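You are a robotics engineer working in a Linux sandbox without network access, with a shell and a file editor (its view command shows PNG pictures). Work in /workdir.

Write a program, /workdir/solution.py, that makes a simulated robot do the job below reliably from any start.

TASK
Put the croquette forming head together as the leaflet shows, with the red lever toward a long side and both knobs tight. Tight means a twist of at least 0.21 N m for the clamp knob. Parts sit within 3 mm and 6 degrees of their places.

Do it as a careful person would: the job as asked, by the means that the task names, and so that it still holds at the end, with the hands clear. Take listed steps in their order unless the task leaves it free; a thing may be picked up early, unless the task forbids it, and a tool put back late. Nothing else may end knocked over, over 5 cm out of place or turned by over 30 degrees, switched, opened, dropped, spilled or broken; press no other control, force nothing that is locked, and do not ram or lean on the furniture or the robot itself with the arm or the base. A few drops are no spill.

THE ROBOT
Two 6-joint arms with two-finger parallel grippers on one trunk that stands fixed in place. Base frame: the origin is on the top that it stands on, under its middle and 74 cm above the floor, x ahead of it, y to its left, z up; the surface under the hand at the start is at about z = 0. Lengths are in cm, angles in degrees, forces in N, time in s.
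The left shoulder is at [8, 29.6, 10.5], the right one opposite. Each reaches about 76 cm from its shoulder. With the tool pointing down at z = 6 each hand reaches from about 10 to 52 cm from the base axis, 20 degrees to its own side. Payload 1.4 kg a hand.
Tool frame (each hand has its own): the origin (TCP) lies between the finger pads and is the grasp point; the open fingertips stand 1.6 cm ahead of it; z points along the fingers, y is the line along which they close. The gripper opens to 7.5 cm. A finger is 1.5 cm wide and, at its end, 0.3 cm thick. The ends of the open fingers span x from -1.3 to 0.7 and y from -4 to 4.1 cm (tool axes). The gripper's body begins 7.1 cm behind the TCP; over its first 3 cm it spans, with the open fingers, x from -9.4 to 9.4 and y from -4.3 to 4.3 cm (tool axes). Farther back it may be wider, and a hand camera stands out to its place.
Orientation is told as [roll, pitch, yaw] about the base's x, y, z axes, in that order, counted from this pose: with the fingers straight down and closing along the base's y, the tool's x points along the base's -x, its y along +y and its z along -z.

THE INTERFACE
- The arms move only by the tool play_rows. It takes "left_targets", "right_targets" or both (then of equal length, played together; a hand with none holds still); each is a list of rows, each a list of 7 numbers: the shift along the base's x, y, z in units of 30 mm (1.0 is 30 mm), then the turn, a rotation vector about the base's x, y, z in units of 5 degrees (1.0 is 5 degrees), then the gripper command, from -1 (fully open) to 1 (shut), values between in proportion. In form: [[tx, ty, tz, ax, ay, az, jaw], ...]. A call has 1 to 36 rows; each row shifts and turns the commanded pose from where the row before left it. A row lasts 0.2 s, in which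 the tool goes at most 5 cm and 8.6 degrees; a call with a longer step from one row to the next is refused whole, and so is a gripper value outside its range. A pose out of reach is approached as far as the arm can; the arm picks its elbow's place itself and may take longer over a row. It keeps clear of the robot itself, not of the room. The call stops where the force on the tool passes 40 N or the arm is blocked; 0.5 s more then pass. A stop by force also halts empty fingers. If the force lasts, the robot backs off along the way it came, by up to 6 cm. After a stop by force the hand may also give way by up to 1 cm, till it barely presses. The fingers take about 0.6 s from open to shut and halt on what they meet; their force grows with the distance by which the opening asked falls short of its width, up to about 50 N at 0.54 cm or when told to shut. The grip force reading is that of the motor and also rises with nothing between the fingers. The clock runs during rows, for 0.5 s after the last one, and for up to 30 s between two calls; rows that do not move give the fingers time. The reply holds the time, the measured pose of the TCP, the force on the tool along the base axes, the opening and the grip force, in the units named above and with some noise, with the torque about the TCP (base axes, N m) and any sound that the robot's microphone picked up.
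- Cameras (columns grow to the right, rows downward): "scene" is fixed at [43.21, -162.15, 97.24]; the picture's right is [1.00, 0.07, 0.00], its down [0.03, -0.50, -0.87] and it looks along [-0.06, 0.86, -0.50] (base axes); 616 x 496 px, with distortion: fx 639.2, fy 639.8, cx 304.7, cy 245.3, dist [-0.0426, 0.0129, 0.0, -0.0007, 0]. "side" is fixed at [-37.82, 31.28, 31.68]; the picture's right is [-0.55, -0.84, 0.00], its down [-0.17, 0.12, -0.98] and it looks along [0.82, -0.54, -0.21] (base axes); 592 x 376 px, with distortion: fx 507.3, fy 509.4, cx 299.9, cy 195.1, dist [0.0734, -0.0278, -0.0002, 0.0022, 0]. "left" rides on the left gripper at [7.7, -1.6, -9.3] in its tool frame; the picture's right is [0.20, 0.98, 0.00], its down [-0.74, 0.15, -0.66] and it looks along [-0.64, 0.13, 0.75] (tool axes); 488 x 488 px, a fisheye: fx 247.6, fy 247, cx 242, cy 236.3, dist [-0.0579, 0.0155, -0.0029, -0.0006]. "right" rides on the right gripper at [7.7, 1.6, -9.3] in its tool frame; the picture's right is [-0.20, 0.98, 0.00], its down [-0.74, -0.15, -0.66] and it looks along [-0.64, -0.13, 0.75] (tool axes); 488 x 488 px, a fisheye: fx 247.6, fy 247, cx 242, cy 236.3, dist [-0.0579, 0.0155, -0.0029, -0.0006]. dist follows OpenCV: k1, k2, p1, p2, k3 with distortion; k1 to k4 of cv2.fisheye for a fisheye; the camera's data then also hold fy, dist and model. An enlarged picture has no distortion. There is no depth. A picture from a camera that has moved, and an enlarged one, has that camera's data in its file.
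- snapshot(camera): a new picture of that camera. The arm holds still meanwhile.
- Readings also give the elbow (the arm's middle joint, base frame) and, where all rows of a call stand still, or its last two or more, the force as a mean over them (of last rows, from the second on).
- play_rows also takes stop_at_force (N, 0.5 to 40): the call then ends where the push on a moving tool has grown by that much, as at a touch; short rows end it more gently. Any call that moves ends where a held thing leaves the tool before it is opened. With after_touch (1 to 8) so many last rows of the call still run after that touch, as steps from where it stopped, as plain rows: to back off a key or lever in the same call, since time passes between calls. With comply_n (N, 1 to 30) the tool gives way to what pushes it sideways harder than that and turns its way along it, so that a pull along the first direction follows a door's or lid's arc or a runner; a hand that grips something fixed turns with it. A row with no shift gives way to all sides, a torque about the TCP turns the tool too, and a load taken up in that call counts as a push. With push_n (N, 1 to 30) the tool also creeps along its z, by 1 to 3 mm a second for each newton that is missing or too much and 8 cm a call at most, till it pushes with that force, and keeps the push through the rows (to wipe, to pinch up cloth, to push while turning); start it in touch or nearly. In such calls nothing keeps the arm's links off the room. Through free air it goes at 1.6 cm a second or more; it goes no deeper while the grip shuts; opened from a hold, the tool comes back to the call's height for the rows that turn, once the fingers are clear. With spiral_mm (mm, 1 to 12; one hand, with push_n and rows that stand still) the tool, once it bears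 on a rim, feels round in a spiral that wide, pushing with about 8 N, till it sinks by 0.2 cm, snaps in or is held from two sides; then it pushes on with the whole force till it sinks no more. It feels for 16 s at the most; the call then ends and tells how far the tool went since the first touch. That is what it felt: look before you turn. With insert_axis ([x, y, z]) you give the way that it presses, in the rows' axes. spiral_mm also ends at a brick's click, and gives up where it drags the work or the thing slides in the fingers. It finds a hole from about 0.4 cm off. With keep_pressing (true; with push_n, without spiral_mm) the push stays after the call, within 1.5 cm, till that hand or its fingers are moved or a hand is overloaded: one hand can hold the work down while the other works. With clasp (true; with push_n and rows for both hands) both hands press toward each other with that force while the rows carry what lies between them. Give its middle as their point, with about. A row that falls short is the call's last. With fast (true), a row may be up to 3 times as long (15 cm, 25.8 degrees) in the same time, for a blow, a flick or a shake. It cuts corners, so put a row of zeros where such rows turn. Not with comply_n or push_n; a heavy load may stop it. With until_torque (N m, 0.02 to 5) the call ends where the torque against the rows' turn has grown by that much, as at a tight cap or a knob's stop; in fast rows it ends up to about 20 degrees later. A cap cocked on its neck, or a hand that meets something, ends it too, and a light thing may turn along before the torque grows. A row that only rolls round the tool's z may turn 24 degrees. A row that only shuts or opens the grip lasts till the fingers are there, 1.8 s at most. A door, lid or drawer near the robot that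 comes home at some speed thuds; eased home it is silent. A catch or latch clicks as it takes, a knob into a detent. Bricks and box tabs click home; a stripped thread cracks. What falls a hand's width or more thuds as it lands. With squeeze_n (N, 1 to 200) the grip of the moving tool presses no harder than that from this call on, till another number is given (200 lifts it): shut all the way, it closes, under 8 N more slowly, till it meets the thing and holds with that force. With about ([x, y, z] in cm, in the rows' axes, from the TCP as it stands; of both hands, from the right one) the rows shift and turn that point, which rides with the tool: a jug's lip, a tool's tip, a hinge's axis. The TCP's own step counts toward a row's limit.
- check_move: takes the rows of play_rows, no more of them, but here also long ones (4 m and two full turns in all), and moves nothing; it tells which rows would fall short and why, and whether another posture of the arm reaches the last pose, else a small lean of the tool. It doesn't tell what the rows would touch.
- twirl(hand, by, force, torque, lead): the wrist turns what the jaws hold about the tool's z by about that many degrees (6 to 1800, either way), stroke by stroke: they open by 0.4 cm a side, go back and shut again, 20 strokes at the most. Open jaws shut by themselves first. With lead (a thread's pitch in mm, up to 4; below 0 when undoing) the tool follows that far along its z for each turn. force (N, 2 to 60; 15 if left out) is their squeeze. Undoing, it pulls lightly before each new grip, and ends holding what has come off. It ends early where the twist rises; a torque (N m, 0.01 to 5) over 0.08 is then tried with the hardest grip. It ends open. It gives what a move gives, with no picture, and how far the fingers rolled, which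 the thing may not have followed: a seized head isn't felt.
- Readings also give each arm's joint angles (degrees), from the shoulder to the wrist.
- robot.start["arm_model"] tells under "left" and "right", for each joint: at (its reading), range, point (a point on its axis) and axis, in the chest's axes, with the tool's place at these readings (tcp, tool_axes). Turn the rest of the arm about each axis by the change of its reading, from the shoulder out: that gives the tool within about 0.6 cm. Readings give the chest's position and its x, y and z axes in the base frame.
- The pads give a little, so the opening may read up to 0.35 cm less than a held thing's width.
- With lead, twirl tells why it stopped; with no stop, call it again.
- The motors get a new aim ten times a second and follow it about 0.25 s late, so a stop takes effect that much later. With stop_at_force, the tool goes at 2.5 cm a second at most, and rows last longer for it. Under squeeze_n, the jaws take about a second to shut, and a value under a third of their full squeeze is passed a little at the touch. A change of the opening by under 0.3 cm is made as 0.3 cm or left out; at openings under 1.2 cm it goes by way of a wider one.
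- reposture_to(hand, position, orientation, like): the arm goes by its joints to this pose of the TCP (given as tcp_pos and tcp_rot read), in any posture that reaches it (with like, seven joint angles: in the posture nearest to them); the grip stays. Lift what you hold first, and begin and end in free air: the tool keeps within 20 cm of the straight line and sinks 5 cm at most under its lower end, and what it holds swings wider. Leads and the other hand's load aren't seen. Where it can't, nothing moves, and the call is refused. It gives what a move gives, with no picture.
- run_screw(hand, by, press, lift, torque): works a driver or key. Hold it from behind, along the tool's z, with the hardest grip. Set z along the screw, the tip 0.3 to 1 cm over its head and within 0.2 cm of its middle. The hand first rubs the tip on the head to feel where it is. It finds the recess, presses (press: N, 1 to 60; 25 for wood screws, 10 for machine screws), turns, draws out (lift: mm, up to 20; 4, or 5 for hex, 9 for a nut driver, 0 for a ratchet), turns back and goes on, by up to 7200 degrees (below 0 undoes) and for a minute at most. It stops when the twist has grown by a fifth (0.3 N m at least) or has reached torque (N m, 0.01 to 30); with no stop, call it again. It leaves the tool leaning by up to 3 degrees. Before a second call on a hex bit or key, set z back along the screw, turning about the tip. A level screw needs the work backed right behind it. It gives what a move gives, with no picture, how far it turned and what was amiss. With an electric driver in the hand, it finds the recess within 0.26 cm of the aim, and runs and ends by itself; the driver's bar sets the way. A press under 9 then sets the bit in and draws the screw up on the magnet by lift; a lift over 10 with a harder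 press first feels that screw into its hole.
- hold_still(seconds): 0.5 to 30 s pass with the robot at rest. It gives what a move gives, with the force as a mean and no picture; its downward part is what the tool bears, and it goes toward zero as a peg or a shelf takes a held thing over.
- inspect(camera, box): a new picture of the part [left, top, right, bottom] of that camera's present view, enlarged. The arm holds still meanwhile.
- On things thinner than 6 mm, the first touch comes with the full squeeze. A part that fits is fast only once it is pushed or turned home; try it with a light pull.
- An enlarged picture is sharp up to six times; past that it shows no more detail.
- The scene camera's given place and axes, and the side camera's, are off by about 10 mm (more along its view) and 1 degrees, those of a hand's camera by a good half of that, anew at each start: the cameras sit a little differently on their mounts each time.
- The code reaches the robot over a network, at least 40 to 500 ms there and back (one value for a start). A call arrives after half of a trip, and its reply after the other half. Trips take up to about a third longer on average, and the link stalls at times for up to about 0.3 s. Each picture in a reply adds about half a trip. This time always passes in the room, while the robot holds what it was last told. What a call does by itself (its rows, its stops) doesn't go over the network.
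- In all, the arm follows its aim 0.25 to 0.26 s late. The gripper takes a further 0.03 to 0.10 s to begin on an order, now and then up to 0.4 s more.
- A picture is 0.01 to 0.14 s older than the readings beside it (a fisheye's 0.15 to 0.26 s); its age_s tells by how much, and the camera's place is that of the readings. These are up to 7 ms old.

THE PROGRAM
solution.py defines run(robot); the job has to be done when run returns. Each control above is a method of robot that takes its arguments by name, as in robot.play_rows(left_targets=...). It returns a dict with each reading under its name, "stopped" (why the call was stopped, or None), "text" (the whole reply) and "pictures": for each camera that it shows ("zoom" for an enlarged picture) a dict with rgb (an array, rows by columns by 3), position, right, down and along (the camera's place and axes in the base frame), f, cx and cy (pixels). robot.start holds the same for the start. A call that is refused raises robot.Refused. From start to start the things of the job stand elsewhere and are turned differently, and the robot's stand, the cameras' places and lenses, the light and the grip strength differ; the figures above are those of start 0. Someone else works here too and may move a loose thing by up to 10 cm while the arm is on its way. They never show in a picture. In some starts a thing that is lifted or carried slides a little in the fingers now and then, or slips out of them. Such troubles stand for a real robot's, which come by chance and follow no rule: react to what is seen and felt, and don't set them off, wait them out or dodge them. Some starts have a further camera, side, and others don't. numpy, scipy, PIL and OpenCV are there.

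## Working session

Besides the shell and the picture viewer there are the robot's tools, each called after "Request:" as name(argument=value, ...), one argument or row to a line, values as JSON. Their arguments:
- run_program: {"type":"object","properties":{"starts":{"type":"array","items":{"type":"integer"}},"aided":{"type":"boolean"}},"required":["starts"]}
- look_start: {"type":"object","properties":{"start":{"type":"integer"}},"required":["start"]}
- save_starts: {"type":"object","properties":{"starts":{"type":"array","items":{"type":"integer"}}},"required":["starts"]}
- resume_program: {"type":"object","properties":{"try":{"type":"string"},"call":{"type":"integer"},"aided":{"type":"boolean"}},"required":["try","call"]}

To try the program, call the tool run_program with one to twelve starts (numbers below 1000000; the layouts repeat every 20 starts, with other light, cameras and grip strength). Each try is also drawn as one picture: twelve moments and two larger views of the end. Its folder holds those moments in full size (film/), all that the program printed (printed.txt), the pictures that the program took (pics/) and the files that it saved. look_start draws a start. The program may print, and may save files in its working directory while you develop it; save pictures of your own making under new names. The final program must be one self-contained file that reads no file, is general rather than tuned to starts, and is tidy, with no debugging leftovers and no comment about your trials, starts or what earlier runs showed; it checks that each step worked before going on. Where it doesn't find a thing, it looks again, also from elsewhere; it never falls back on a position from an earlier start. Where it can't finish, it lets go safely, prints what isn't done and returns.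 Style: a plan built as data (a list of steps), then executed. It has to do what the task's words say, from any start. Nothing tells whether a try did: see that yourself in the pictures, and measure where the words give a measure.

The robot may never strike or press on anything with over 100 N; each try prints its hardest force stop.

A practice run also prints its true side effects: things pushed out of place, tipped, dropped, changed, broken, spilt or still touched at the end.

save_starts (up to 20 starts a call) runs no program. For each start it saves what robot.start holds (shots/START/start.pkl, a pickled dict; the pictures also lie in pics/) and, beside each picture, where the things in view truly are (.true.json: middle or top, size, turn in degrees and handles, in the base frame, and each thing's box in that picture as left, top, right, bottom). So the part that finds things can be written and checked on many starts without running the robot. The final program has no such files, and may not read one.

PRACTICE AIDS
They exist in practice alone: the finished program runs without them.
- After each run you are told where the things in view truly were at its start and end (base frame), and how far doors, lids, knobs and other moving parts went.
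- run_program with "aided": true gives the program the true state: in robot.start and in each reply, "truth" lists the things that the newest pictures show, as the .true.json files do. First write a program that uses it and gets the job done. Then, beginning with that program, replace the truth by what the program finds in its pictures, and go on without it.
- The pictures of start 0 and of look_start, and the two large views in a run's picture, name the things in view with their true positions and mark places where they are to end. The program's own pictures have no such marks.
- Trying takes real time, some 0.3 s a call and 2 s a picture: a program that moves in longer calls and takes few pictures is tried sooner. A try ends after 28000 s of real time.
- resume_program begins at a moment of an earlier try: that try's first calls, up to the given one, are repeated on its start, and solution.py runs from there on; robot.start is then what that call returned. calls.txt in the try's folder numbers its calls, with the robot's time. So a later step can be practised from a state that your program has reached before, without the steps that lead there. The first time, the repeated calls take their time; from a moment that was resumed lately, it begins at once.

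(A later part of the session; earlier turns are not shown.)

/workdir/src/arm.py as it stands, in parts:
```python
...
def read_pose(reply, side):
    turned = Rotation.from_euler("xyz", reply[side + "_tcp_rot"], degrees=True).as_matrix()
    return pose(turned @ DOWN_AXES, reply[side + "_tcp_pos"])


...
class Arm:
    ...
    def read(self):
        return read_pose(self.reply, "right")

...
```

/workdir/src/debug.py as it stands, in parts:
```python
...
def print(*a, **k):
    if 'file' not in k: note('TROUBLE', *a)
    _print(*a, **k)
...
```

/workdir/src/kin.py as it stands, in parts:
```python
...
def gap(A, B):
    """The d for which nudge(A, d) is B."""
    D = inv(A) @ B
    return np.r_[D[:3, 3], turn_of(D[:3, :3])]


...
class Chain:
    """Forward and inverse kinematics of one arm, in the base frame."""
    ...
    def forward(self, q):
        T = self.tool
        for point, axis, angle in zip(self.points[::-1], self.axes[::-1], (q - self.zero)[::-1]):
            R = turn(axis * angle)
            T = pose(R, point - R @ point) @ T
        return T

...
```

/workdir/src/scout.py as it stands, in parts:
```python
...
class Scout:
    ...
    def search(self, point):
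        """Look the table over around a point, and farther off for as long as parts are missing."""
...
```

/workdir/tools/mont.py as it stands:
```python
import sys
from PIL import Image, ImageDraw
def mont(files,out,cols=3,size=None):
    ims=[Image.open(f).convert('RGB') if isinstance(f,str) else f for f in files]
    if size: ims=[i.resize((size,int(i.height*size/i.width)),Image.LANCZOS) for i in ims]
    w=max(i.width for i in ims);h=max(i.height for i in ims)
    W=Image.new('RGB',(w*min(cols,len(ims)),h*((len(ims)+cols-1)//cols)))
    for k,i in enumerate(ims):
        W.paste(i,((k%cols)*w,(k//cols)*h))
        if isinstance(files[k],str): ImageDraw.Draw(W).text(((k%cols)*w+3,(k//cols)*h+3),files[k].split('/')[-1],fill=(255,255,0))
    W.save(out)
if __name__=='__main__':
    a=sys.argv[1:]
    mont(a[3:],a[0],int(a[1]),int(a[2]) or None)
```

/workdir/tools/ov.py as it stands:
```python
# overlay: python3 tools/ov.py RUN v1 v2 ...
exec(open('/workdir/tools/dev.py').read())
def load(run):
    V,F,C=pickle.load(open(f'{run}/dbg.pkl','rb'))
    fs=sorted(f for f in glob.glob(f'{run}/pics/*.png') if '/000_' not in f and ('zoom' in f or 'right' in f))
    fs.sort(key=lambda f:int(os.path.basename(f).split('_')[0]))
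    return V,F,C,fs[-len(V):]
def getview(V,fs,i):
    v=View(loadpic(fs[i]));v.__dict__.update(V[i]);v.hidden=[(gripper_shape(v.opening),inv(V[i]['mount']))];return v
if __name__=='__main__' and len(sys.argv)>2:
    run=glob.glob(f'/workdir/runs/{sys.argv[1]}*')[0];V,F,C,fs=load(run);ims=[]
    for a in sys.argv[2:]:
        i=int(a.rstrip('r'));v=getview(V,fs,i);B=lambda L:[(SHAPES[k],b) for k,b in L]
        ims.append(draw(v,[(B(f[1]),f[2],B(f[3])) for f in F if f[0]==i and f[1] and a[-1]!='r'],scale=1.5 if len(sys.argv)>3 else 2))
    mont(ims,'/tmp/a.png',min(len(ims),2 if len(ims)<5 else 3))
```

```bash
cd /workdir; sed -n 222,362p runs/028_start69/log.txt | cut -c1-190
```

```text
 190  623    fit v74 jaw share 0.72 n 261 [ 0.01  0.    0.    0.03 -0.03  0.04]
 190  623    fit v74 plate share 0.67 n 700 [-0.08  0.06  0.19  0.19 -0.36 -0.24]
 190  623    fit v74 plate share 0.71 n 652 [ 0.04  0.02  0.   -0.08  0.03  0.17]
 190  623   MISS 0.194 [ 0.    0.18  0.06  0.13 -0.05  0.17]
 191  628    settle [ 0.   -0.05 -0.07 -0.08  0.07  0.31] [0.8 0.5 0.2] q [27. 29. 82. 52. 94. 14.] cmd-q [-0.1 -0.2  0.7 -0.7  0.1  0.3]
 192  630    fit v75 jaw share 0.71 n 262 [ 0.04 -0.01 -0.05 -0.02 -0.2  -0.5 ]
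 192  630    fit v75 plate share 0.66 n 700 [ 0.03 -0.02  0.2   0.2  -0.29  0.14]
 192  630    fit v75 plate share 0.69 n 638 [ 0.04  0.03  0.01 -0.07  0.01  0.18]
 192  630   MISS 0.147 [-0.05 -0.14 -0.05 -0.18 -0.05  0.63]
 193  635    settle [-0.03  0.03 -0.01 -0.13 -0.02  0.04] [ 1.3 -0.6  0.1] q [27. 29. 82. 53. 94. 14.] cmd-q [-0.2 -0.2  0.7 -0.8 -0.1  0.2]
 194  637    fit v76 jaw share 0.72 n 263 [ 0.07 -0.02 -0.09  0.18 -0.06 -0.01]
 194  637    fit v76 plate share 0.67 n 700 [ 0.06 -0.03  0.2   0.22 -0.34  0.06]
 194  637    fit v76 plate share 0.70 n 633 [ 0.04  0.02  0.01 -0.07  0.01  0.19]
 194  637   MISS 0.131 [-0.12 -0.04  0.07 -0.34 -0.01 -0.1 ]
 195  642    settle [ 0.05 -0.06 -0.19 -0.05  0.   -0.19] [1.3 1.  0. ] q [27. 30. 82. 52. 94. 14.] cmd-q [-0.1 -0.3  0.4 -0.4 -0.1  0.1]
 196  644    fit v77 jaw share 0.63 n 267 [ 0.09 -0.03 -0.11 -0.19 -0.33 -0.86]
 196  645   SLID? [-0.35  0.09  0.27 -0.   -0.    0.  ]
 196  645    fit v77 jaw share 0.71 n 271 [ 0.01  0.    0.    1.06 -1.17 -0.04]
 196  645    fit v77 plate share 0.67 n 700 [-0.11  0.03  0.19  0.24 -0.27 -0.1 ]
 196  645    fit v77 plate share 0.69 n 631 [ 0.04  0.03  0.01 -0.08  0.    0.22]
 196  645   MISS 0.345 [-0.34  0.09  0.07 -1.26 -0.84 -0.45]
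 197  650    settle [ 0.1   0.03  0.13  0.03  0.2  -0.05] [ 0.  -0.1  1. ] q [26. 32. 78. 55. 92. 14.] cmd-q [-0.  -0.6  1.4 -1.2  0.1  0.1]
 198  652    fit v78 jaw share 0.62 n 270 [ 0.12 -0.03 -0.18  0.27  0.04 -0.41]
 198  653   SLID? [-0.35  0.08  0.28  0.   -0.   -0.  ]
 198  653    fit v78 jaw share 0.61 n 292 [-0.04 -0.01 -0.01  0.71  0.92  0.21]
 198  653    fit v78 plate share 0.67 n 700 [ 0.04  0.01  0.17  0.18 -0.36  0.09]
 198  653    fit v78 plate share 0.72 n 597 [ 0.03  0.01 -0.01 -0.06  0.    0.08]
 198  653   MISS 0.100 [-0.08 -0.06  0.31 -0.35  0.29  0.3 ]
 199  659    settle [ 0.04 -0.    0.13 -0.01 -0.    0.02] [0.5 0.9 0.9] q [26. 32. 79. 54. 92. 14.] cmd-q [-0.  -0.5  1.4 -1.3  0.   0.2]
 200  661    fit v79 jaw share 0.55 n 257 [ 0.11 -0.03 -0.16 -0.12 -0.18 -0.58]
 200  661    fit v79 plate share 0.66 n 700 [-0.05  0.02  0.22  0.15 -0.37 -0.14]
 200  661    fit v79 plate share 0.70 n 573 [ 0.03  0.01 -0.01 -0.05  0.    0.07]
 200  661   MISS 0.131 [-0.11 -0.01  0.19 -0.16 -0.16  0.76]
 200  661   level [-0.11 -0.01  1.99 -0.16 -0.16  0.76] [0.5 0.9 0.9]
 201  666   level [-0.11  0.09  1.8  -0.21 -0.77  0.89] [2.8 0.2 8.4]
 203  670    fit v80 jaw share 0.58 n 249 [ 0.01  0.01 -0.03 -0.16 -0.16  0.4 ]
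 203  670    fit v80 plate share 0.67 n 700 [ 0.06 -0.02  0.19  0.11 -0.33  0.12]
 203  670    fit v80 plate share 0.72 n 590 [ 0.04  0.02 -0.01 -0.06  0.02  0.09]
 204  676    settle [-0.05  0.02  0.11  0.01 -0.08  0.02] [-0.2 -0.1  1.1] q [26. 32. 78. 54. 92. 14.] cmd-q [-0.1 -0.3  1.3 -1.2 -0.   0.1]
 205  678    fit v81 jaw share 0.58 n 244 [ 0.05 -0.01 -0.08 -0.03 -0.12 -0.32]
 205  678    fit v81 plate share 0.67 n 700 [ 0.06 -0.02  0.17  0.17 -0.42  0.09]
 205  678    fit v81 plate share 0.71 n 561 [ 0.04  0.01 -0.01 -0.03  0.01  0.04]
 205  678   MISS 0.104 [-0.09 -0.03  0.19 -0.16 -0.31  0.3 ]
 206  685    settle [ 0.04  0.03  0.21  0.13 -0.02 -0.04] [1.7 1.2 3. ] q [26. 33. 77. 55. 92. 15.] cmd-q [-0.1 -0.4  1.8 -1.6  0.1  0.1]
 207  686    fit v82 jaw share 0.51 n 250 [ 0.09 -0.03 -0.14 -0.15 -0.18 -0.64]
 207  687    fit v82 plate share 0.67 n 700 [-0.04  0.03  0.17  0.12 -0.38 -0.08]
 207  687    fit v82 plate share 0.72 n 559 [ 0.04  0.02 -0.01 -0.04  0.01  0.06]
 207  687   MISS 0.103 [-0.05  0.03  0.3   0.01 -0.19  0.67]
 208  696    settle [ 0.1  -0.    0.29 -0.11 -0.51 -0.02] [2.5 1.1 4. ] q [26. 33. 77. 55. 93. 15.] cmd-q [-0.1 -0.1  1.8 -1.5 -0.3  0.1]
 209  697    fit v83 jaw share 0.55 n 256 [ 0.04 -0.   -0.05 -0.23 -0.21  0.19]
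 209  697    fit v83 plate share 0.66 n 700 [ 0.04 -0.05  0.17  0.09 -0.32  0.05]
 209  697    fit v83 plate share 0.73 n 534 [ 0.04  0.01 -0.01  0.    0.04 -0.04]
 209  697   MISS 0.114 [ 0.04 -0.1   0.29 -0.03 -0.65 -0.1 ]
 210  706    settle [ 0.07 -0.03  0.3  -0.01 -0.24  0.04] [2.  1.3 5.2] q [26. 34. 76. 55. 93. 15.] cmd-q [-0.1 -0.   2.1 -1.8 -0.2  0.2]
 211  708    fit v84 jaw share 0.53 n 265 [ 0.02 -0.   -0.04  0.03 -0.09  0.17]
 211  708    fit v84 plate share 0.67 n 700 [-0.03  0.03  0.14  0.11 -0.38  0.06]
 211  708    fit v84 plate share 0.73 n 537 [ 0.04  0.01 -0.01 -0.    0.03 -0.04]
 211  708   MISS 0.043 [ 0.04  0.    0.35 -0.17 -0.36 -0.19]
 212  717    settle [ 0.08 -0.    0.36  0.19 -0.36 -0.24] [1.2 0.2 3.4] q [26. 34. 76. 55. 92. 15.] cmd-q [-0.   0.2  2.2 -1.9 -0.2 -0. ]
 213  719    fit v85 jaw share 0.51 n 266 [ 0.02 -0.   -0.03  0.02 -0.1   0.03]
 213  719    fit v85 plate share 0.67 n 700 [-0.01  0.01  0.13  0.16 -0.34 -0.05]
 213  719    fit v85 plate share 0.74 n 539 [ 0.04  0.01 -0.01  0.01  0.03 -0.04]
 213  719   MISS 0.054 [ 0.05  0.    0.36  0.05 -0.52 -0.22]
 214  728    settle [ 0.07  0.07  0.41  0.09 -0.07  0.05] [2.4 1.2 6.1] q [26. 34. 75. 56. 92. 15.] cmd-q [-0.1  0.1  3.  -2.6 -0.2  0. ]
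 215  730    fit v86 jaw share 0.51 n 270 [ 0.02 -0.   -0.04  0.12 -0.06 -0.01]
 215  730    fit v86 plate share 0.67 n 700 [ 0.06 -0.01  0.14  0.18 -0.37  0.05]
 215  730    fit v86 plate share 0.73 n 547 [ 0.04  0.01 -0.01 -0.01  0.03 -0.05]
 215  730   MISS 0.083 [ 0.08 -0.02  0.42 -0.1  -0.16 -0.02]
 215  730   level [ 0.08 -0.02  2.22 -0.1  -0.16 -0.02] [2.4 1.2 6.1]
 216  735   level [ 0.1  -0.    2.05 -0.09 -1.61 -0.01] [-0.5 -1.  11.8]
 218  740    fit v87 jaw share 0.53 n 269 [ 0.01 -0.   -0.02 -0.14 -0.13 -0.07]
 218  740    fit v87 plate share 0.67 n 700 [ 0.03 -0.02  0.13  0.28 -0.39  0.01]
 218  740    fit v87 plate share 0.73 n 547 [ 0.04  0.01 -0.01 -0.    0.03 -0.04]
 219  749    settle [ 0.09 -0.02  0.42  0.15 -0.68  0.03] [2.2 1.3 8.7] q [26. 34. 76. 56. 93. 15.] cmd-q [-0.1  0.7  2.5 -2.1 -0.3  0.1]
 220  751    fit v88 jaw share 0.52 n 273 [ 0.02 -0.01 -0.03 -0.12 -0.08 -0.11]
 220  751    fit v88 plate share 0.66 n 700 [-0.03  0.03  0.12  0.15 -0.46 -0.03]
 220  751    fit v88 plate share 0.75 n 534 [ 0.04  0.01 -0.01  0.    0.03 -0.02]
 220  751   MISS 0.093 [ 0.09 -0.02  0.41 -0.23 -0.7   0.17]
 221  761    settle [ 0.09  0.05  0.46  0.35 -0.48  0.06] [ 1.6 -0.1  7.1] q [26. 34. 75. 56. 92. 15.] cmd-q [-0.   1.   2.7 -2.3 -0.2  0.1]
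 222  763    fit v89 jaw share 0.52 n 279 [ 0.02 -0.   -0.02 -0.14 -0.11 -0.18]
 222  763    fit v89 plate share 0.67 n 700 [ 0.03 -0.01  0.12  0.17 -0.42  0.01]
 222  763    fit v89 plate share 0.73 n 542 [ 0.04  0.01 -0.01  0.01  0.03 -0.03]
 222  763   MISS 0.115 [ 0.12 -0.03  0.42  0.19 -0.73  0.28]
 223  771    settle [ 0.14  0.01  0.46  0.26 -0.82 -0.01] [0.  0.1 9.2] q [26. 34. 76. 56. 93. 15.] cmd-q [-0.   1.5  2.5 -1.9 -0.4  0.2]
 224  773    fit v90 jaw share 0.50 n 282 [ 0.02 -0.01 -0.03 -0.1  -0.16 -0.12]
 224  773    fit v90 plate share 0.66 n 700 [-0.04  0.02  0.12  0.18 -0.42 -0.1 ]
 224  773    fit v90 plate share 0.72 n 539 [ 0.04  0.01 -0.01 -0.    0.03 -0.04]
 224  773   MISS 0.134 [ 0.14 -0.02  0.42 -0.11 -1.03  0.23]
 225  781    settle [ 0.16  0.03  0.48  0.41 -0.76 -0.04] [ 0.7 -0.2  9. ] q [26. 34. 75. 56. 93. 15.] cmd-q [ 0.   1.9  2.5 -1.8 -0.3  0.2]
 226  783    fit v91 jaw share 0.49 n 282 [ 0.03 -0.01 -0.04 -0.07 -0.18 -0.12]
 226  783    fit v91 plate share 0.66 n 700 [-0.03  0.02  0.12  0.26 -0.42  0.02]
 226  783    fit v91 plate share 0.72 n 540 [ 0.04  0.01 -0.01 -0.01  0.02 -0.03]
 226  783   MISS 0.154 [ 0.15 -0.01  0.44  0.05 -1.13  0.06]
 227  792    settle [ 0.16  0.05  0.5   0.31 -0.32  0.13] [ 0.   1.3 10.3] q [26. 35. 74. 57. 92. 15.] cmd-q [ 0.1  1.8  3.3 -2.5 -0.1  0.3]
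 228  793    fit v92 jaw share 0.48 n 284 [ 0.02 -0.   -0.03 -0.07 -0.2  -0.  ]
 228  793    fit v92 plate share 0.66 n 700 [ 0.01  0.03  0.1   0.27 -0.48 -0.06]
 228  794    fit v92 plate share 0.72 n 550 [ 0.04  0.01 -0.01 -0.01  0.03 -0.03]
 228  794   MISS 0.187 [ 0.19 -0.02  0.5   0.11 -0.66  0.21]
 229  802    settle [ 0.17  0.12  0.53  0.42 -0.74  0.1 ] [-1.  -0.9 10.1] q [26. 35. 74. 57. 92. 15.] cmd-q [ 0.   2.3  3.3 -2.2 -0.1  0.3]
 230  804    fit v93 jaw share 0.48 n 285 [ 0.02 -0.   -0.04 -0.07 -0.17 -0.06]
 230  805    fit v93 plate share 0.65 n 700 [ 0.03 -0.02  0.09  0.32 -0.42  0.07]
 230  805    fit v93 plate share 0.72 n 549 [ 0.04  0.01 -0.01 -0.01  0.03 -0.03]
 230  805   MISS 0.202 [ 0.2  -0.01  0.5   0.13 -1.05  0.1 ]
 230  805   level [ 0.2  -0.01  2.3   0.13 -1.05  0.1 ] [-1.  -0.9 10.1]
 231  809 FORCE [-0.5, 0.2, 17.0]
 231  809   level [ 0.23 -0.03  2.17  0.2  -1.89  0.08] [-0.5  0.2 17. ]
 233  814    fit v94 jaw share 0.47 n 284 [ 0.02 -0.   -0.03 -0.03 -0.21 -0.15]
 233  814    fit v94 plate share 0.67 n 700 [ 0.    0.    0.12  0.28 -0.49  0.04]
 233  814    fit v94 plate share 0.72 n 547 [ 0.04  0.01 -0.01 -0.01  0.02 -0.02]
 234  822    settle [ 0.22  0.03  0.54  0.33 -0.67  0.07] [-1.  -1.3 11.3] q [26. 36. 72. 58. 92. 16.] cmd-q [ 0.1  2.5  3.6 -2.4 -0.1  0.5]
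 235  824    fit v95 jaw share 0.46 n 285 [ 0.02 -0.   -0.04 -0.04 -0.18 -0.12]
 235  824    fit v95 plate share 0.65 n 700 [ 0.02 -0.02  0.07  0.27 -0.49  0.01]
 235  824    fit v95 plate share 0.71 n 557 [ 0.04  0.01 -0.01 -0.02  0.01 -0.03]
 235  824 TROUBLE jaw 5 on its pin: the jaw has slid too far in the fingers
 235  824 STEP 4 jaw 5 on its pin AGAIN
 237  828   SETDOWN jaw [19.63 -1.98]
 239  836    fit v96 jaw share 0.30 n 286 [ 0.04 -0.04 -0.02  0.43 -1.99  0.13]
 239  838   SLID? [ 0.18 -0.05 -0.21  0.    0.   -0.  ]
 239  838    fit v96 jaw share 0.35 n 255 [-0.22  0.04  0.29 -0.59 -0.75  0.49]
 240  845 FORCE [-0.9, -3.5, 20.6]
 240  845    settle [-0.32  0.54  0.55 -0.18 -1.16 -0.13] [-0.9 -3.5 20.6] q [ 69.  14. 109.  43.  88.  -5.] cmd-q [ 0.4  4.3  3.5 -4.3 -0.   0.6]
 241  846 FORCE [-0.4, -3.7, 23.0]
 242  848 FORCE [-1.7, -3.7, 25.5]
 243  850 FORCE [-0.7, -4.7, 23.2]
 243  850    touched [18.26  2.51  3.48] [18.39  2.24  2.98] [-0.7 -4.7 23.2]
 244  851 FORCE [-0.3, -3.7, 22.1]
 250  864 REPLATE [-0.2   0.07  0.    0.    0.    0.25]
 250  864 SEARCH [46.33 -9.58  6.04]
 256  876 SEARCHED []
 256  877   pick jaw cost 1.0 az/r [68. 34.] q [ 68.  19. 104.  53.  89.  -8.] lean 7
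 259  888    fit v102 jaw share 0.36 n 431 [ 2.03  0.92 -0.23  0.62 -0.1  -4.  ]
 259  888   FORGET jaw [18.73  1.52  0.  ]
 259  888 TROUBLE jaw 5 on its pin: the jaw is not where it was
 259  888 STEP 4 jaw 5 on its pin AGAIN
 264  910 REPLATE [-5.27  0.39  0.    0.    0.   19.6 ]
 264  910 SEARCH [22.33 -1.05  6.79]
 265  913 TEXT ['stopped in row 1 (right hand): the held thing left the tool; the commanded pose is now the measured one']
 265  913 STOPPED stopped in row 1 (right hand): the held thing left the tool; the commanded pose is now the [39.22, -12.26, 8.41] w 0.56
 269  921   part jaw [18.6   3.53] 85
 269  921 SEARCHED []
 269  922   pick jaw cost 1.2 az/r [69.38 35.82] q [ 69.  16. 107.  45.  89.  -2.] lean 14
```

```bash
cd /workdir; python3 - <<'EOF'
import pickle,numpy as np
V,F,C=pickle.load(open('/workdir/runs/028_start69/dbg.pkl','rb'))
for i in range(234,270):
    n,k,r=C[i];print(i+1,n,r.get('t'),r.get('right_tcp_pos'),r.get('right_tcp_rot'),'F',r.get('right_force'),'w',r.get('right_grip_width'),r.get('right_finger_force'),r.get('stopped'))
print([(i,v['n']) for i,v in enumerate(V) if 230<v['n']<272])
EOF
python3 tools/ov.py 028_start69 76 77 78 82 95 96
```

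```text
235 inspect None None None F None w None None None
236 play_rows 477.0 [45.39, -9.96, 5.61] [1.4, -13.9, 10.3] F [-0.1, -0.3, 12.8] w 1.07 53.0 None
237 play_rows 478.2 [45.4, -9.95, 5.62] [1.4, -13.9, 10.3] F [-0.3, -1.0, 10.0] w 1.07 52.8 None
238 play_rows 483.6 [17.4, 0.13, 3.65] [0.8, -10.3, 74.1] F [0.7, 0.6, 4.7] w 1.07 53.4 None
239 inspect None None None F None w None None None
240 play_rows 489.3 [17.81, 1.48, 3.11] [0.7, -13.8, 74.4] F [-0.9, -3.5, 20.6] w 1.07 53.2 None
241 play_rows 490.7 [17.82, 1.49, 3.08] [0.7, -13.9, 74.4] F [-0.4, -3.7, 23.0] w 1.07 53.2 None
242 play_rows 492.1 [17.84, 1.51, 3.03] [0.7, -14.1, 74.4] F [-1.7, -3.7, 25.5] w 1.07 53.3 None
243 play_rows 493.2 [17.81, 1.53, 3.06] [0.7, -14.1, 74.4] F [-0.7, -4.7, 23.2] w 1.07 53.0 None
244 play_rows 494.2 [17.91, 1.71, 2.93] [0.7, -14.3, 74.5] F [-0.3, -3.7, 22.1] w 2.06 0.1 None
245 play_rows 496.0 [17.87, 1.61, 3.11] [0.7, -13.8, 74.4] F [-0.7, -2.1, 4.1] w 2.06 0.0 None
246 play_rows 497.6 [17.45, 0.61, 5.36] [1.1, -9.8, 74.4] F [1.0, 3.0, -1.3] w 2.06 0.0 None
247 play_rows 501.4 [40.97, -16.32, 9.3] [-0.3, 0.5, 40.7] F [-1.2, 0.0, 0.4] w 0.54 0.1 None
248 snapshot None None None F None w None None None
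249 play_rows 504.7 [34.18, -5.34, 9.3] [-0.4, 0.7, 60.6] F [-1.9, -1.6, -0.3] w 0.54 0.2 None
250 snapshot None None None F None w None None None
251 play_rows 509.5 [50.46, -13.3, 7.26] [4.9, -11.7, 4.2] F [-2.3, -0.1, -0.6] w 0.54 0.1 None
252 snapshot None None None F None w None None None
253 play_rows 512.8 [40.39, -8.53, 6.87] [4.1, -7.4, 15.2] F [0.8, 0.0, -0.3] w 0.54 0.1 None
254 snapshot None None None F None w None None None
255 play_rows 516.3 [46.14, -23.47, 7.06] [3.9, -7.9, -7.1] F [0.4, 0.5, -0.8] w 0.54 0.1 None
256 snapshot None None None F None w None None None
257 play_rows 518.6 [46.15, -23.47, 7.06] [3.9, -7.9, -7.1] F [-0.1, 0.9, 0.1] w 0.54 0.0 None
258 play_rows 522.9 [21.87, -1.94, 6.5] [-10.6, -2.5, 76.8] F [8.6, -1.7, 5.5] w 3.02 5.1 None
259 inspect None None None F None w None None None
260 play_rows 524.7 [21.85, -1.97, 6.54] [-10.5, -2.3, 76.7] F [8.2, -3.1, 2.1] w 3.02 4.5 None
261 play_rows 528.8 [40.85, -24.46, 7.69] [-0.1, 8.4, -7.3] F [-4.6, 0.9, -9.4] w 0.74 20.6 None
262 snapshot None None None F None w None None None
263 play_rows 532.1 [39.61, -13.98, 8.08] [-3.3, 2.0, 12.2] F [2.5, -4.7, -5.2] w 0.7 18.6 None
264 snapshot None None None F None w None None None
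265 play_rows 533.4 [39.22, -12.26, 8.41] [0.0, 1.8, 12.6] F [1.5, -0.4, -0.5] w 0.56 0.0 stopped in row 1 (right hand): the held thing left the tool; the commanded pose is now the measured one
266 play_rows 538.2 [13.02, -1.48, 10.77] [0.8, 5.1, 77.0] F [1.2, 0.3, 1.2] w 0.56 0.0 None
267 snapshot None None None F None w None None None
268 play_rows 541.7 [26.82, -8.97, 10.87] [0.6, 4.8, 46.3] F [0.5, 1.8, 0.4] w 0.56 0.1 None
269 snapshot None None None F None w None None None
270 play_rows 544.4 [26.82, -8.98, 10.87] [0.6, 4.8, 46.3] F [0.8, 1.4, 0.6] w 0.56 0.1 None
[(94, 233), (95, 235), (96, 239), (97, 248), (98, 250), (99, 252), (100, 254), (101, 256), (102, 259), (103, 262), (104, 264), (105, 267), (106, 269)]
```

View /tmp/a.png

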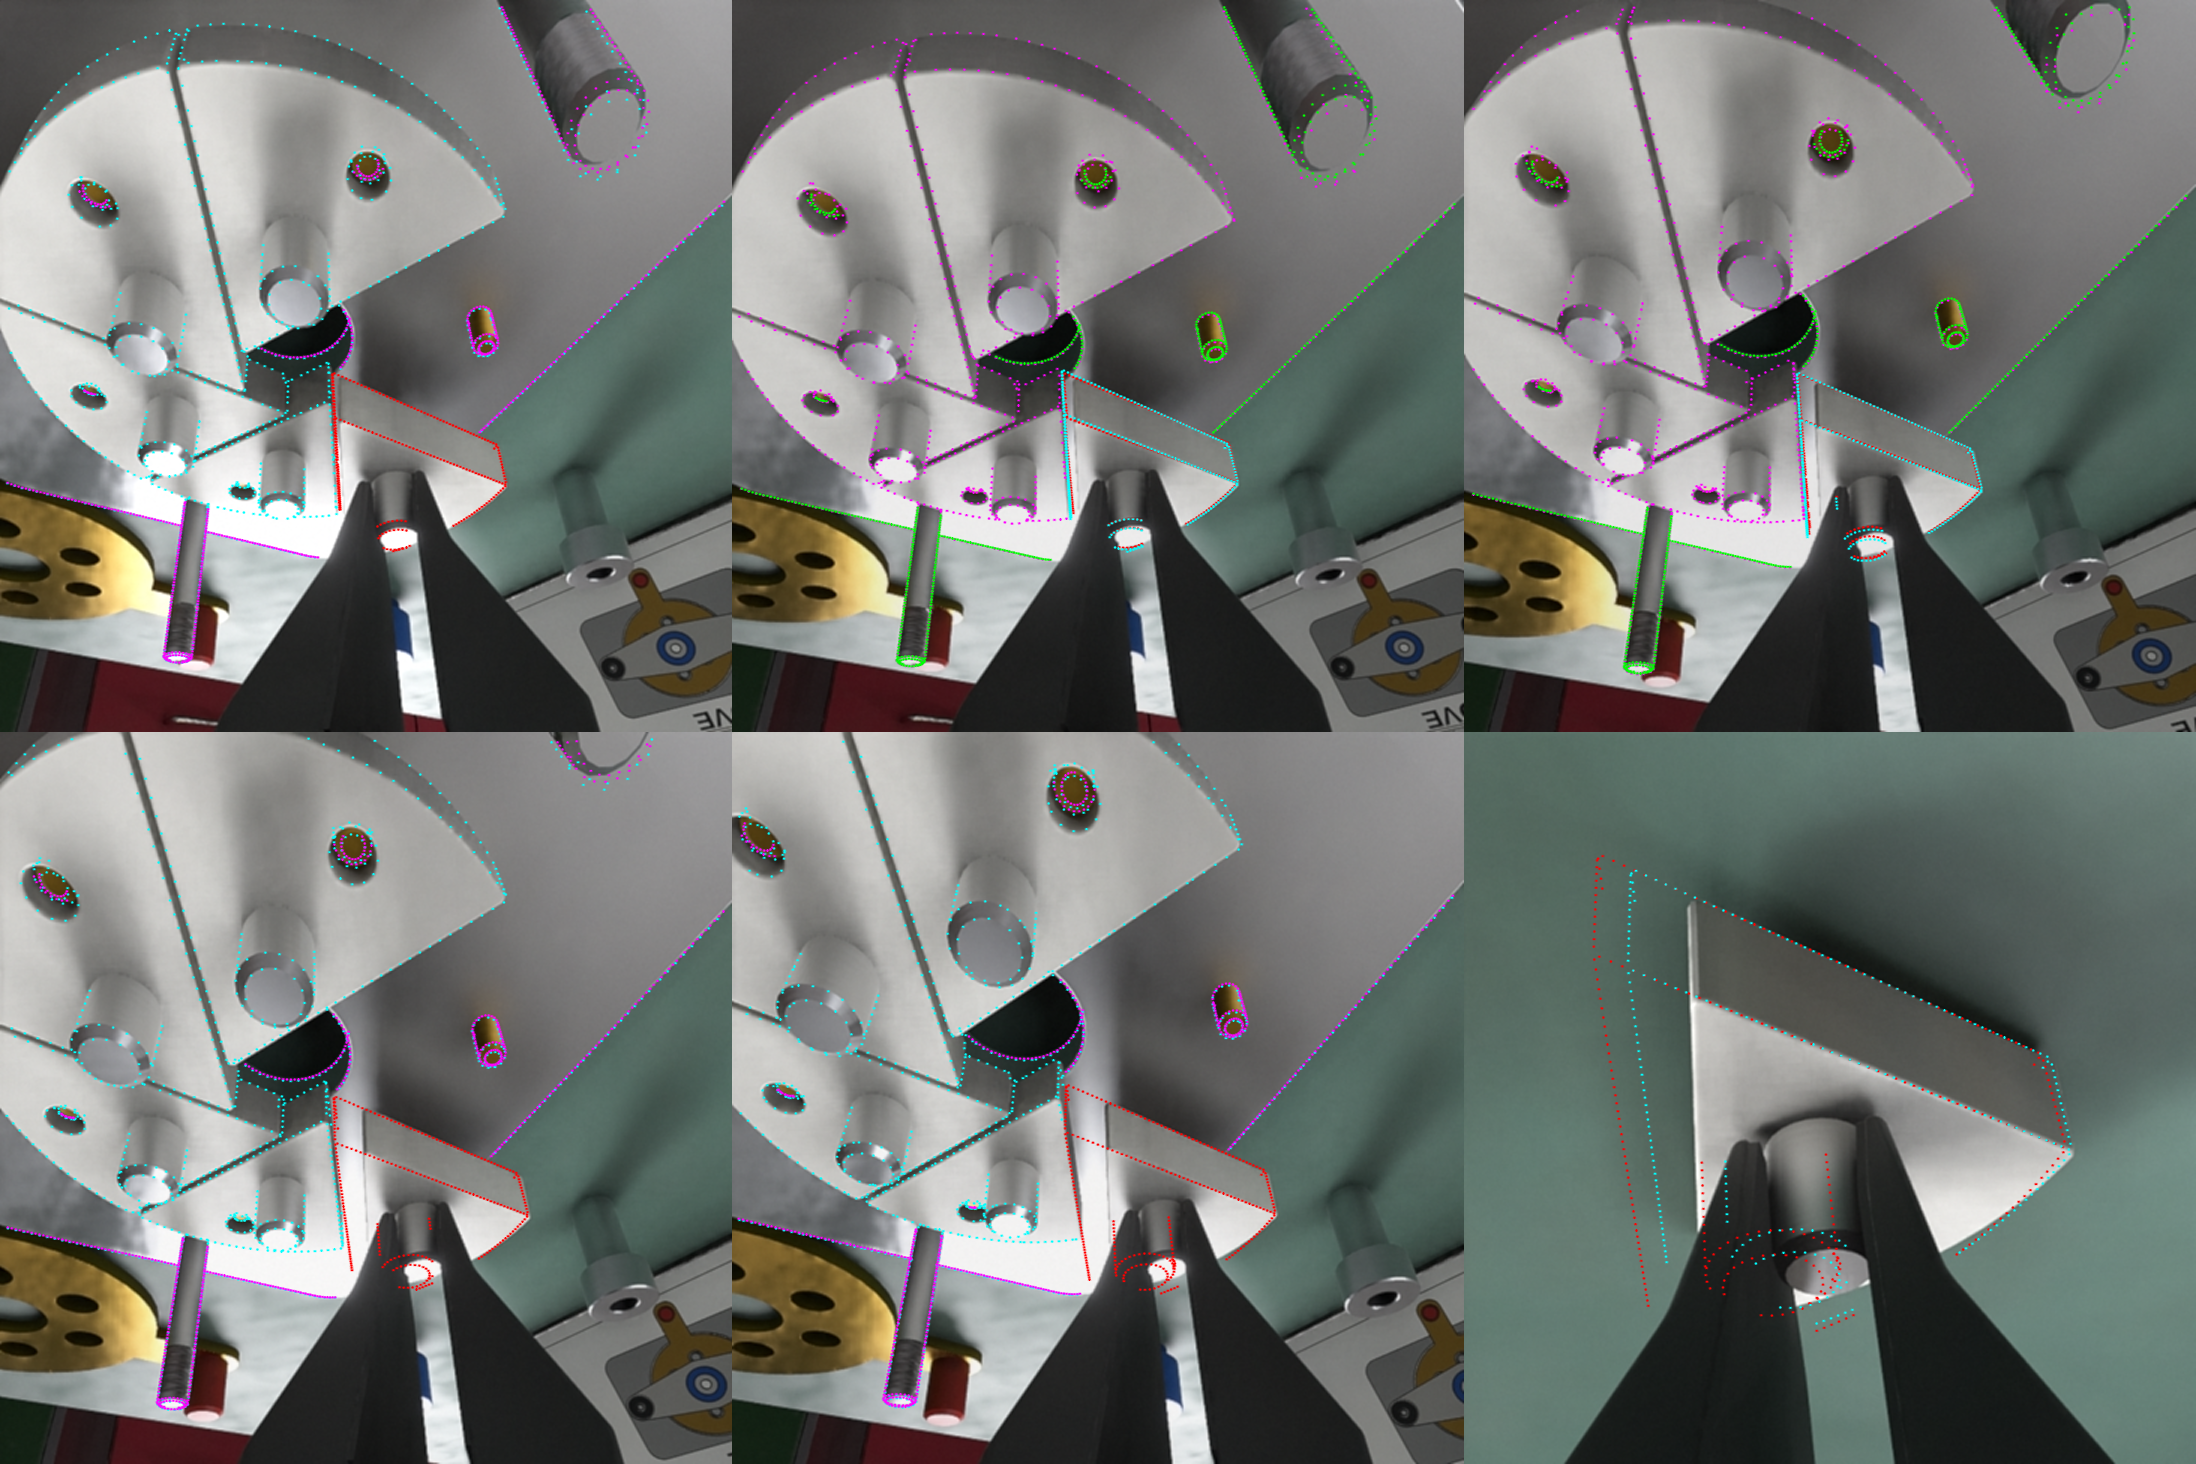

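```bash
cd /workdir; cat > tools/t29.py <<'EOF'
# commanded minus read position, per run
exec(open('/workdir/tools/dev.py').read())
st=pickle.load(open('shots/0/start.pkl','rb'))
for run in sorted(g for a in sys.argv[1:] for g in glob.glob(f'/workdir/runs/{a}*')):
    V,F,C=pickle.load(open(run+'/dbg.pkl','rb'));ch=Chain(pickle.load(open(sorted(glob.glob(run+'/state*.pkl'))[0],'rb'))['start'],'right')
    D=[];A=[]
    for i,(n,k,r) in enumerate(C):
        if n=='snapshot' or n=='inspect':
            r=C[i-1][2]
            if 'right_tcp_pos' in r:
                T=ch.forward(np.radians(r['cmd']));R_=read_pose(r,'right');D.append(T[:3,3]-R_[:3,3]);A.append(np.degrees(np.linalg.norm(gap(T,R_)[3:])))
    D=np.array(D);h=np.hypot(D[:,0],D[:,1])
    print(run[-11:],'z',np.percentile(D[:,2],[0,2,50,98,100]).round(2),'xy',np.percentile(h,[50,98,100]).round(2),'ang',np.percentile(A,[50,98,100]).round(1))
EOF
python3 tools/t29.py 028 025; python3 tools/ov.py 028_start69 101r 102r 103r 104r
```

```text
025_start46 z [-0.43 -0.36  0.03  0.73  2.12] xy [0.15 0.55 0.68] ang [0.4 2.3 2.8]
025_start48 z [-0.53 -0.45 -0.02  1.12  2.42] xy [0.19 0.78 0.94] ang [0.5 2.8 4. ]
025_start52 z [-0.4  -0.36 -0.05  0.81  1.71] xy [0.21 0.86 0.97] ang [0.4 2.4 3.5]
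025_start53 z [-0.56 -0.4  -0.02  0.77  2.38] xy [0.19 0.77 0.86] ang [0.4 2.3 4.4]
025_start54 z [-0.53 -0.33 -0.02  0.61  2.23] xy [0.13 0.81 0.88] ang [0.3 1.7 4.2]
025_start55 z [-0.52 -0.35  0.09  0.91  2.28] xy [0.15 0.86 2.02] ang [0.4 2.1 3.7]
025_start56 z [-0.4  -0.26  0.02  0.97  1.6 ] xy [0.17 0.67 0.84] ang [0.4 2.3 3. ]
025_start57 z [-0.36 -0.21  0.11  0.97  2.38] xy [0.11 0.73 1.13] ang [0.4 2.9 4.6]
025_start58 z [-0.61 -0.54 -0.07  0.73  1.97] xy [0.23 0.7  0.83] ang [0.4 1.2 3.2]
025_start59 z [-0.8  -0.51 -0.03  0.76  1.91] xy [0.18 0.73 0.85] ang [0.4 2.2 3.4]
025_start63 z [-0.37 -0.32  0.06  1.18  2.29] xy [0.17 0.89 1.13] ang [0.5 2.9 3.8]
025_start67 z [-0.42 -0.3   0.05  0.94  2.33] xy [0.16 0.56 1.06] ang [0.5 2.6 4.3]
028_start60 z [-0.58 -0.37  0.04  0.64  1.83] xy [0.19 0.55 0.66] ang [0.4 1.4 2.9]
028_start61 z [-0.36 -0.29 -0.    0.78  2.03] xy [0.15 0.71 0.79] ang [0.4 2.9 3.4]
028_start62 z [-0.46 -0.35  0.02  0.83  2.27] xy [0.12 0.81 0.98] ang [0.4 2.7 4. ]
028_start64 z [-0.39 -0.28 -0.02  1.01  2.29] xy [0.13 0.95 1.11] ang [0.4 2.7 3.7]
028_start65 z [-0.46 -0.24  0.05  0.84  1.76] xy [0.15 0.73 0.87] ang [0.4 2.6 3. ]
028_start69 z [-3.4  -2.   -0.05  1.09  2.53] xy [0.15 0.84 4.72] ang [ 0.4  3.5 11.3]
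028_start70 z [-0.53 -0.46 -0.01  0.85  2.26] xy [0.12 0.96 1.15] ang [0.4 3.6 4.6]
028_start71 z [-0.46 -0.41 -0.06  0.71  1.64] xy [0.12 0.57 0.74] ang [0.4 2.9 3.3]
028_start72 z [-0.35 -0.28  0.05  1.05  1.75] xy [0.18 0.84 0.9 ] ang [0.3 2.2 3. ]
028_start73 z [-0.42 -0.37 -0.02  0.85  2.46] xy [0.2  0.68 0.72] ang [0.4 2.3 4. ]
028_start76 z [-0.35 -0.26  0.06  0.71  2.17] xy [0.15 0.53 0.95] ang [0.4 1.7 3.8]
028_start88 z [-0.63 -0.39  0.07  1.23  2.45] xy [0.22 0.88 0.97] ang [0.5 2.6 4.3]
```

View /tmp/a.png

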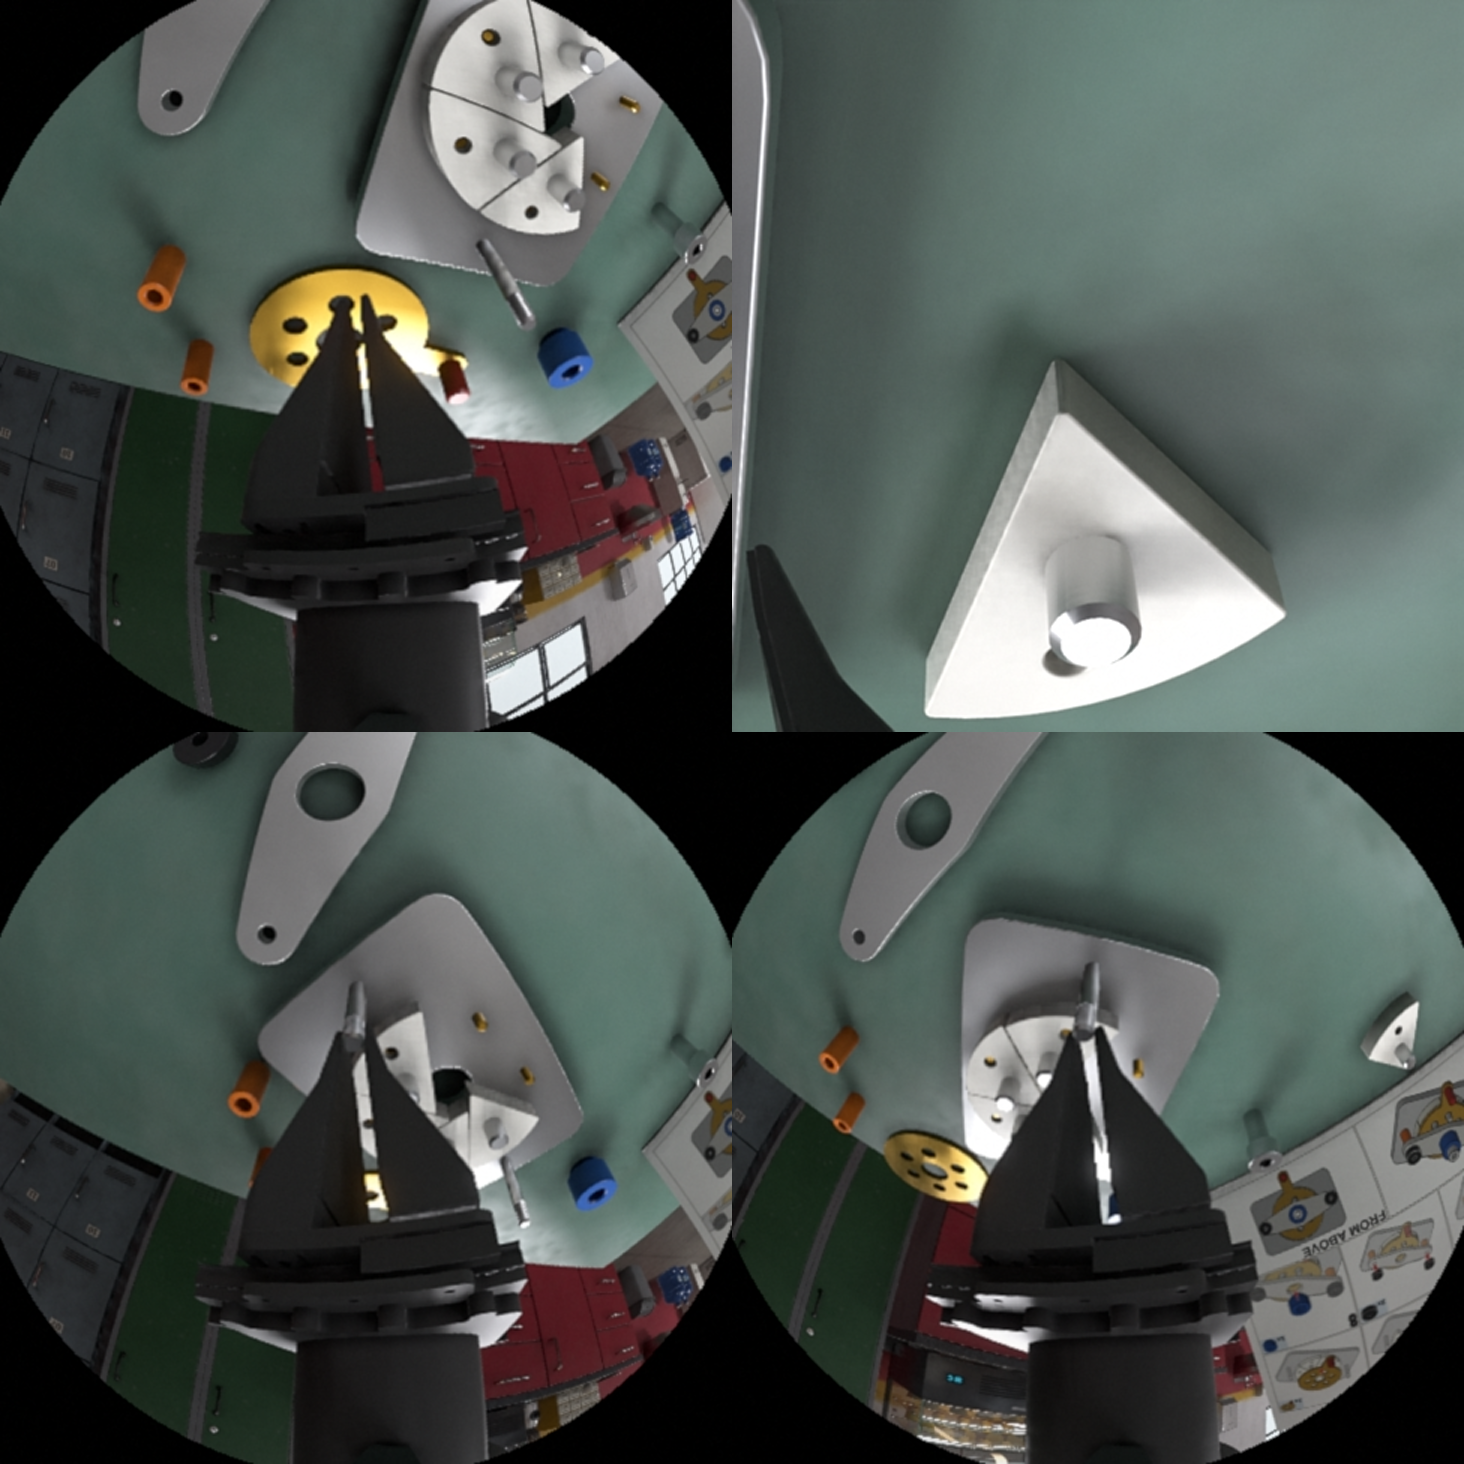

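```bash
cd /workdir; cat > tools/t30.py <<'EOF'
import glob,re,sys,numpy as np
np.set_printoptions(precision=2,suppress=True,linewidth=200)
for run in sorted(g for a in sys.argv[1:] for g in glob.glob(f'/workdir/runs/{a}*')):
    t=np.zeros(6);H=[]
    for l in open(run+'/log.txt'):
        if 'STOPPED' in l: t=np.zeros(6)
        m=re.search(r'settle \[([^\]]*)\]',l)
        if m: t=t-0.6*np.array(m[1].split(),float);H.append(t)
    H=np.array(H);print(run[-11:],H.min(0),H.max(0))
EOF
python3 tools/t30.py 028 025
```

```text
025_start46 [-0.25 -0.2  -0.36 -0.39 -3.34 -0.4 ] [0.52 0.37 0.77 2.48 0.1  0.31]
025_start48 [-0.56 -0.65 -0.33 -1.59 -3.88 -1.93] [0.68 0.29 1.25 0.84 0.04 0.14]
025_start52 [-0.91 -0.14 -0.32 -0.16 -2.51 -0.83] [0.51 0.17 0.75 2.4  0.2  0.2 ]
025_start53 [-0.73 -0.41 -0.52 -0.25 -2.65 -0.48] [0.63 0.08 0.82 4.34 0.49 0.41]
025_start54 [-0.83 -0.21 -0.39 -1.46 -2.98 -0.52] [0.41 0.1  0.96 0.39 0.2  0.27]
025_start55 [-0.05 -0.1  -0.49 -1.31 -1.8  -0.55] [0.77 0.35 0.67 0.62 0.54 0.49]
025_start56 [-0.12 -0.05 -0.25 -1.52 -4.6  -0.76] [0.46 0.64 0.89 1.3  0.49 0.25]
025_start57 [-0.22 -0.1  -0.2  -0.45 -4.46 -0.85] [0.75 0.26 0.79 3.97 0.3  0.49]
025_start58 [-0.73 -0.2  -0.51 -0.46 -0.62 -0.62] [0.07 0.13 0.51 1.43 0.67 1.12]
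025_start59 [-0.65 -0.38 -0.67 -0.61 -2.53 -0.53] [ 0.4   0.05  0.8   1.13  0.14 -0.05]
025_start63 [-0.03 -0.19 -0.35 -0.54 -3.39 -0.94] [1.02 0.32 1.19 3.35 0.02 0.12]
025_start67 [-0.13 -0.22 -0.32 -1.58 -4.49 -1.13] [0.46 0.34 0.94 1.01 0.38 0.16]
028_start60 [-0.56 -0.25 -0.26 -0.77 -3.01 -0.61] [0.32 0.32 0.94 1.37 0.18 0.07]
028_start61 [-0.66 -0.08 -0.27 -0.97 -2.54 -0.52] [0.56 0.49 1.02 1.49 0.31 0.7 ]
028_start62 [-0.2  -0.38 -0.43 -0.51 -2.33 -0.59] [0.68 0.65 0.87 1.62 0.52 0.46]
028_start64 [-0.11 -0.23 -0.26 -1.36 -3.32 -0.38] [1.07 0.14 1.03 1.94 0.32 0.41]
028_start65 [-0.18 -0.17 -0.23 -1.   -4.28 -1.48] [0.59 0.51 0.8  1.94 0.35 0.13]
028_start69 [-0.86 -0.58 -3.59 -1.9  -3.82 -0.94] [0.58 0.14 1.21 1.31 3.27 0.18]
028_start70 [-0.13 -0.22 -0.47 -0.31 -3.51 -0.59] [1.01 0.46 0.73 1.85 0.11 0.97]
028_start71 [-0.17 -0.08 -0.39 -0.65 -2.06 -0.62] [0.41 0.57 0.7  1.91 0.31 0.65]
028_start72 [-0.83 -0.24 -0.25 -0.4  -2.33 -0.46] [0.37 0.1  1.04 2.47 0.23 0.11]
028_start73 [-0.71 -0.26 -0.37 -0.86 -5.07 -0.67] [0.56 0.2  0.89 3.64 0.16 0.3 ]
028_start76 [-0.15 -0.11 -0.25 -1.1  -1.91 -1.  ] [0.54 0.19 1.01 0.62 0.47 0.32]
028_start88 [-0.83 -0.39 -0.5  -0.35 -4.7  -1.34] [0.5  0.15 1.24 2.7  0.38 0.15]
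```

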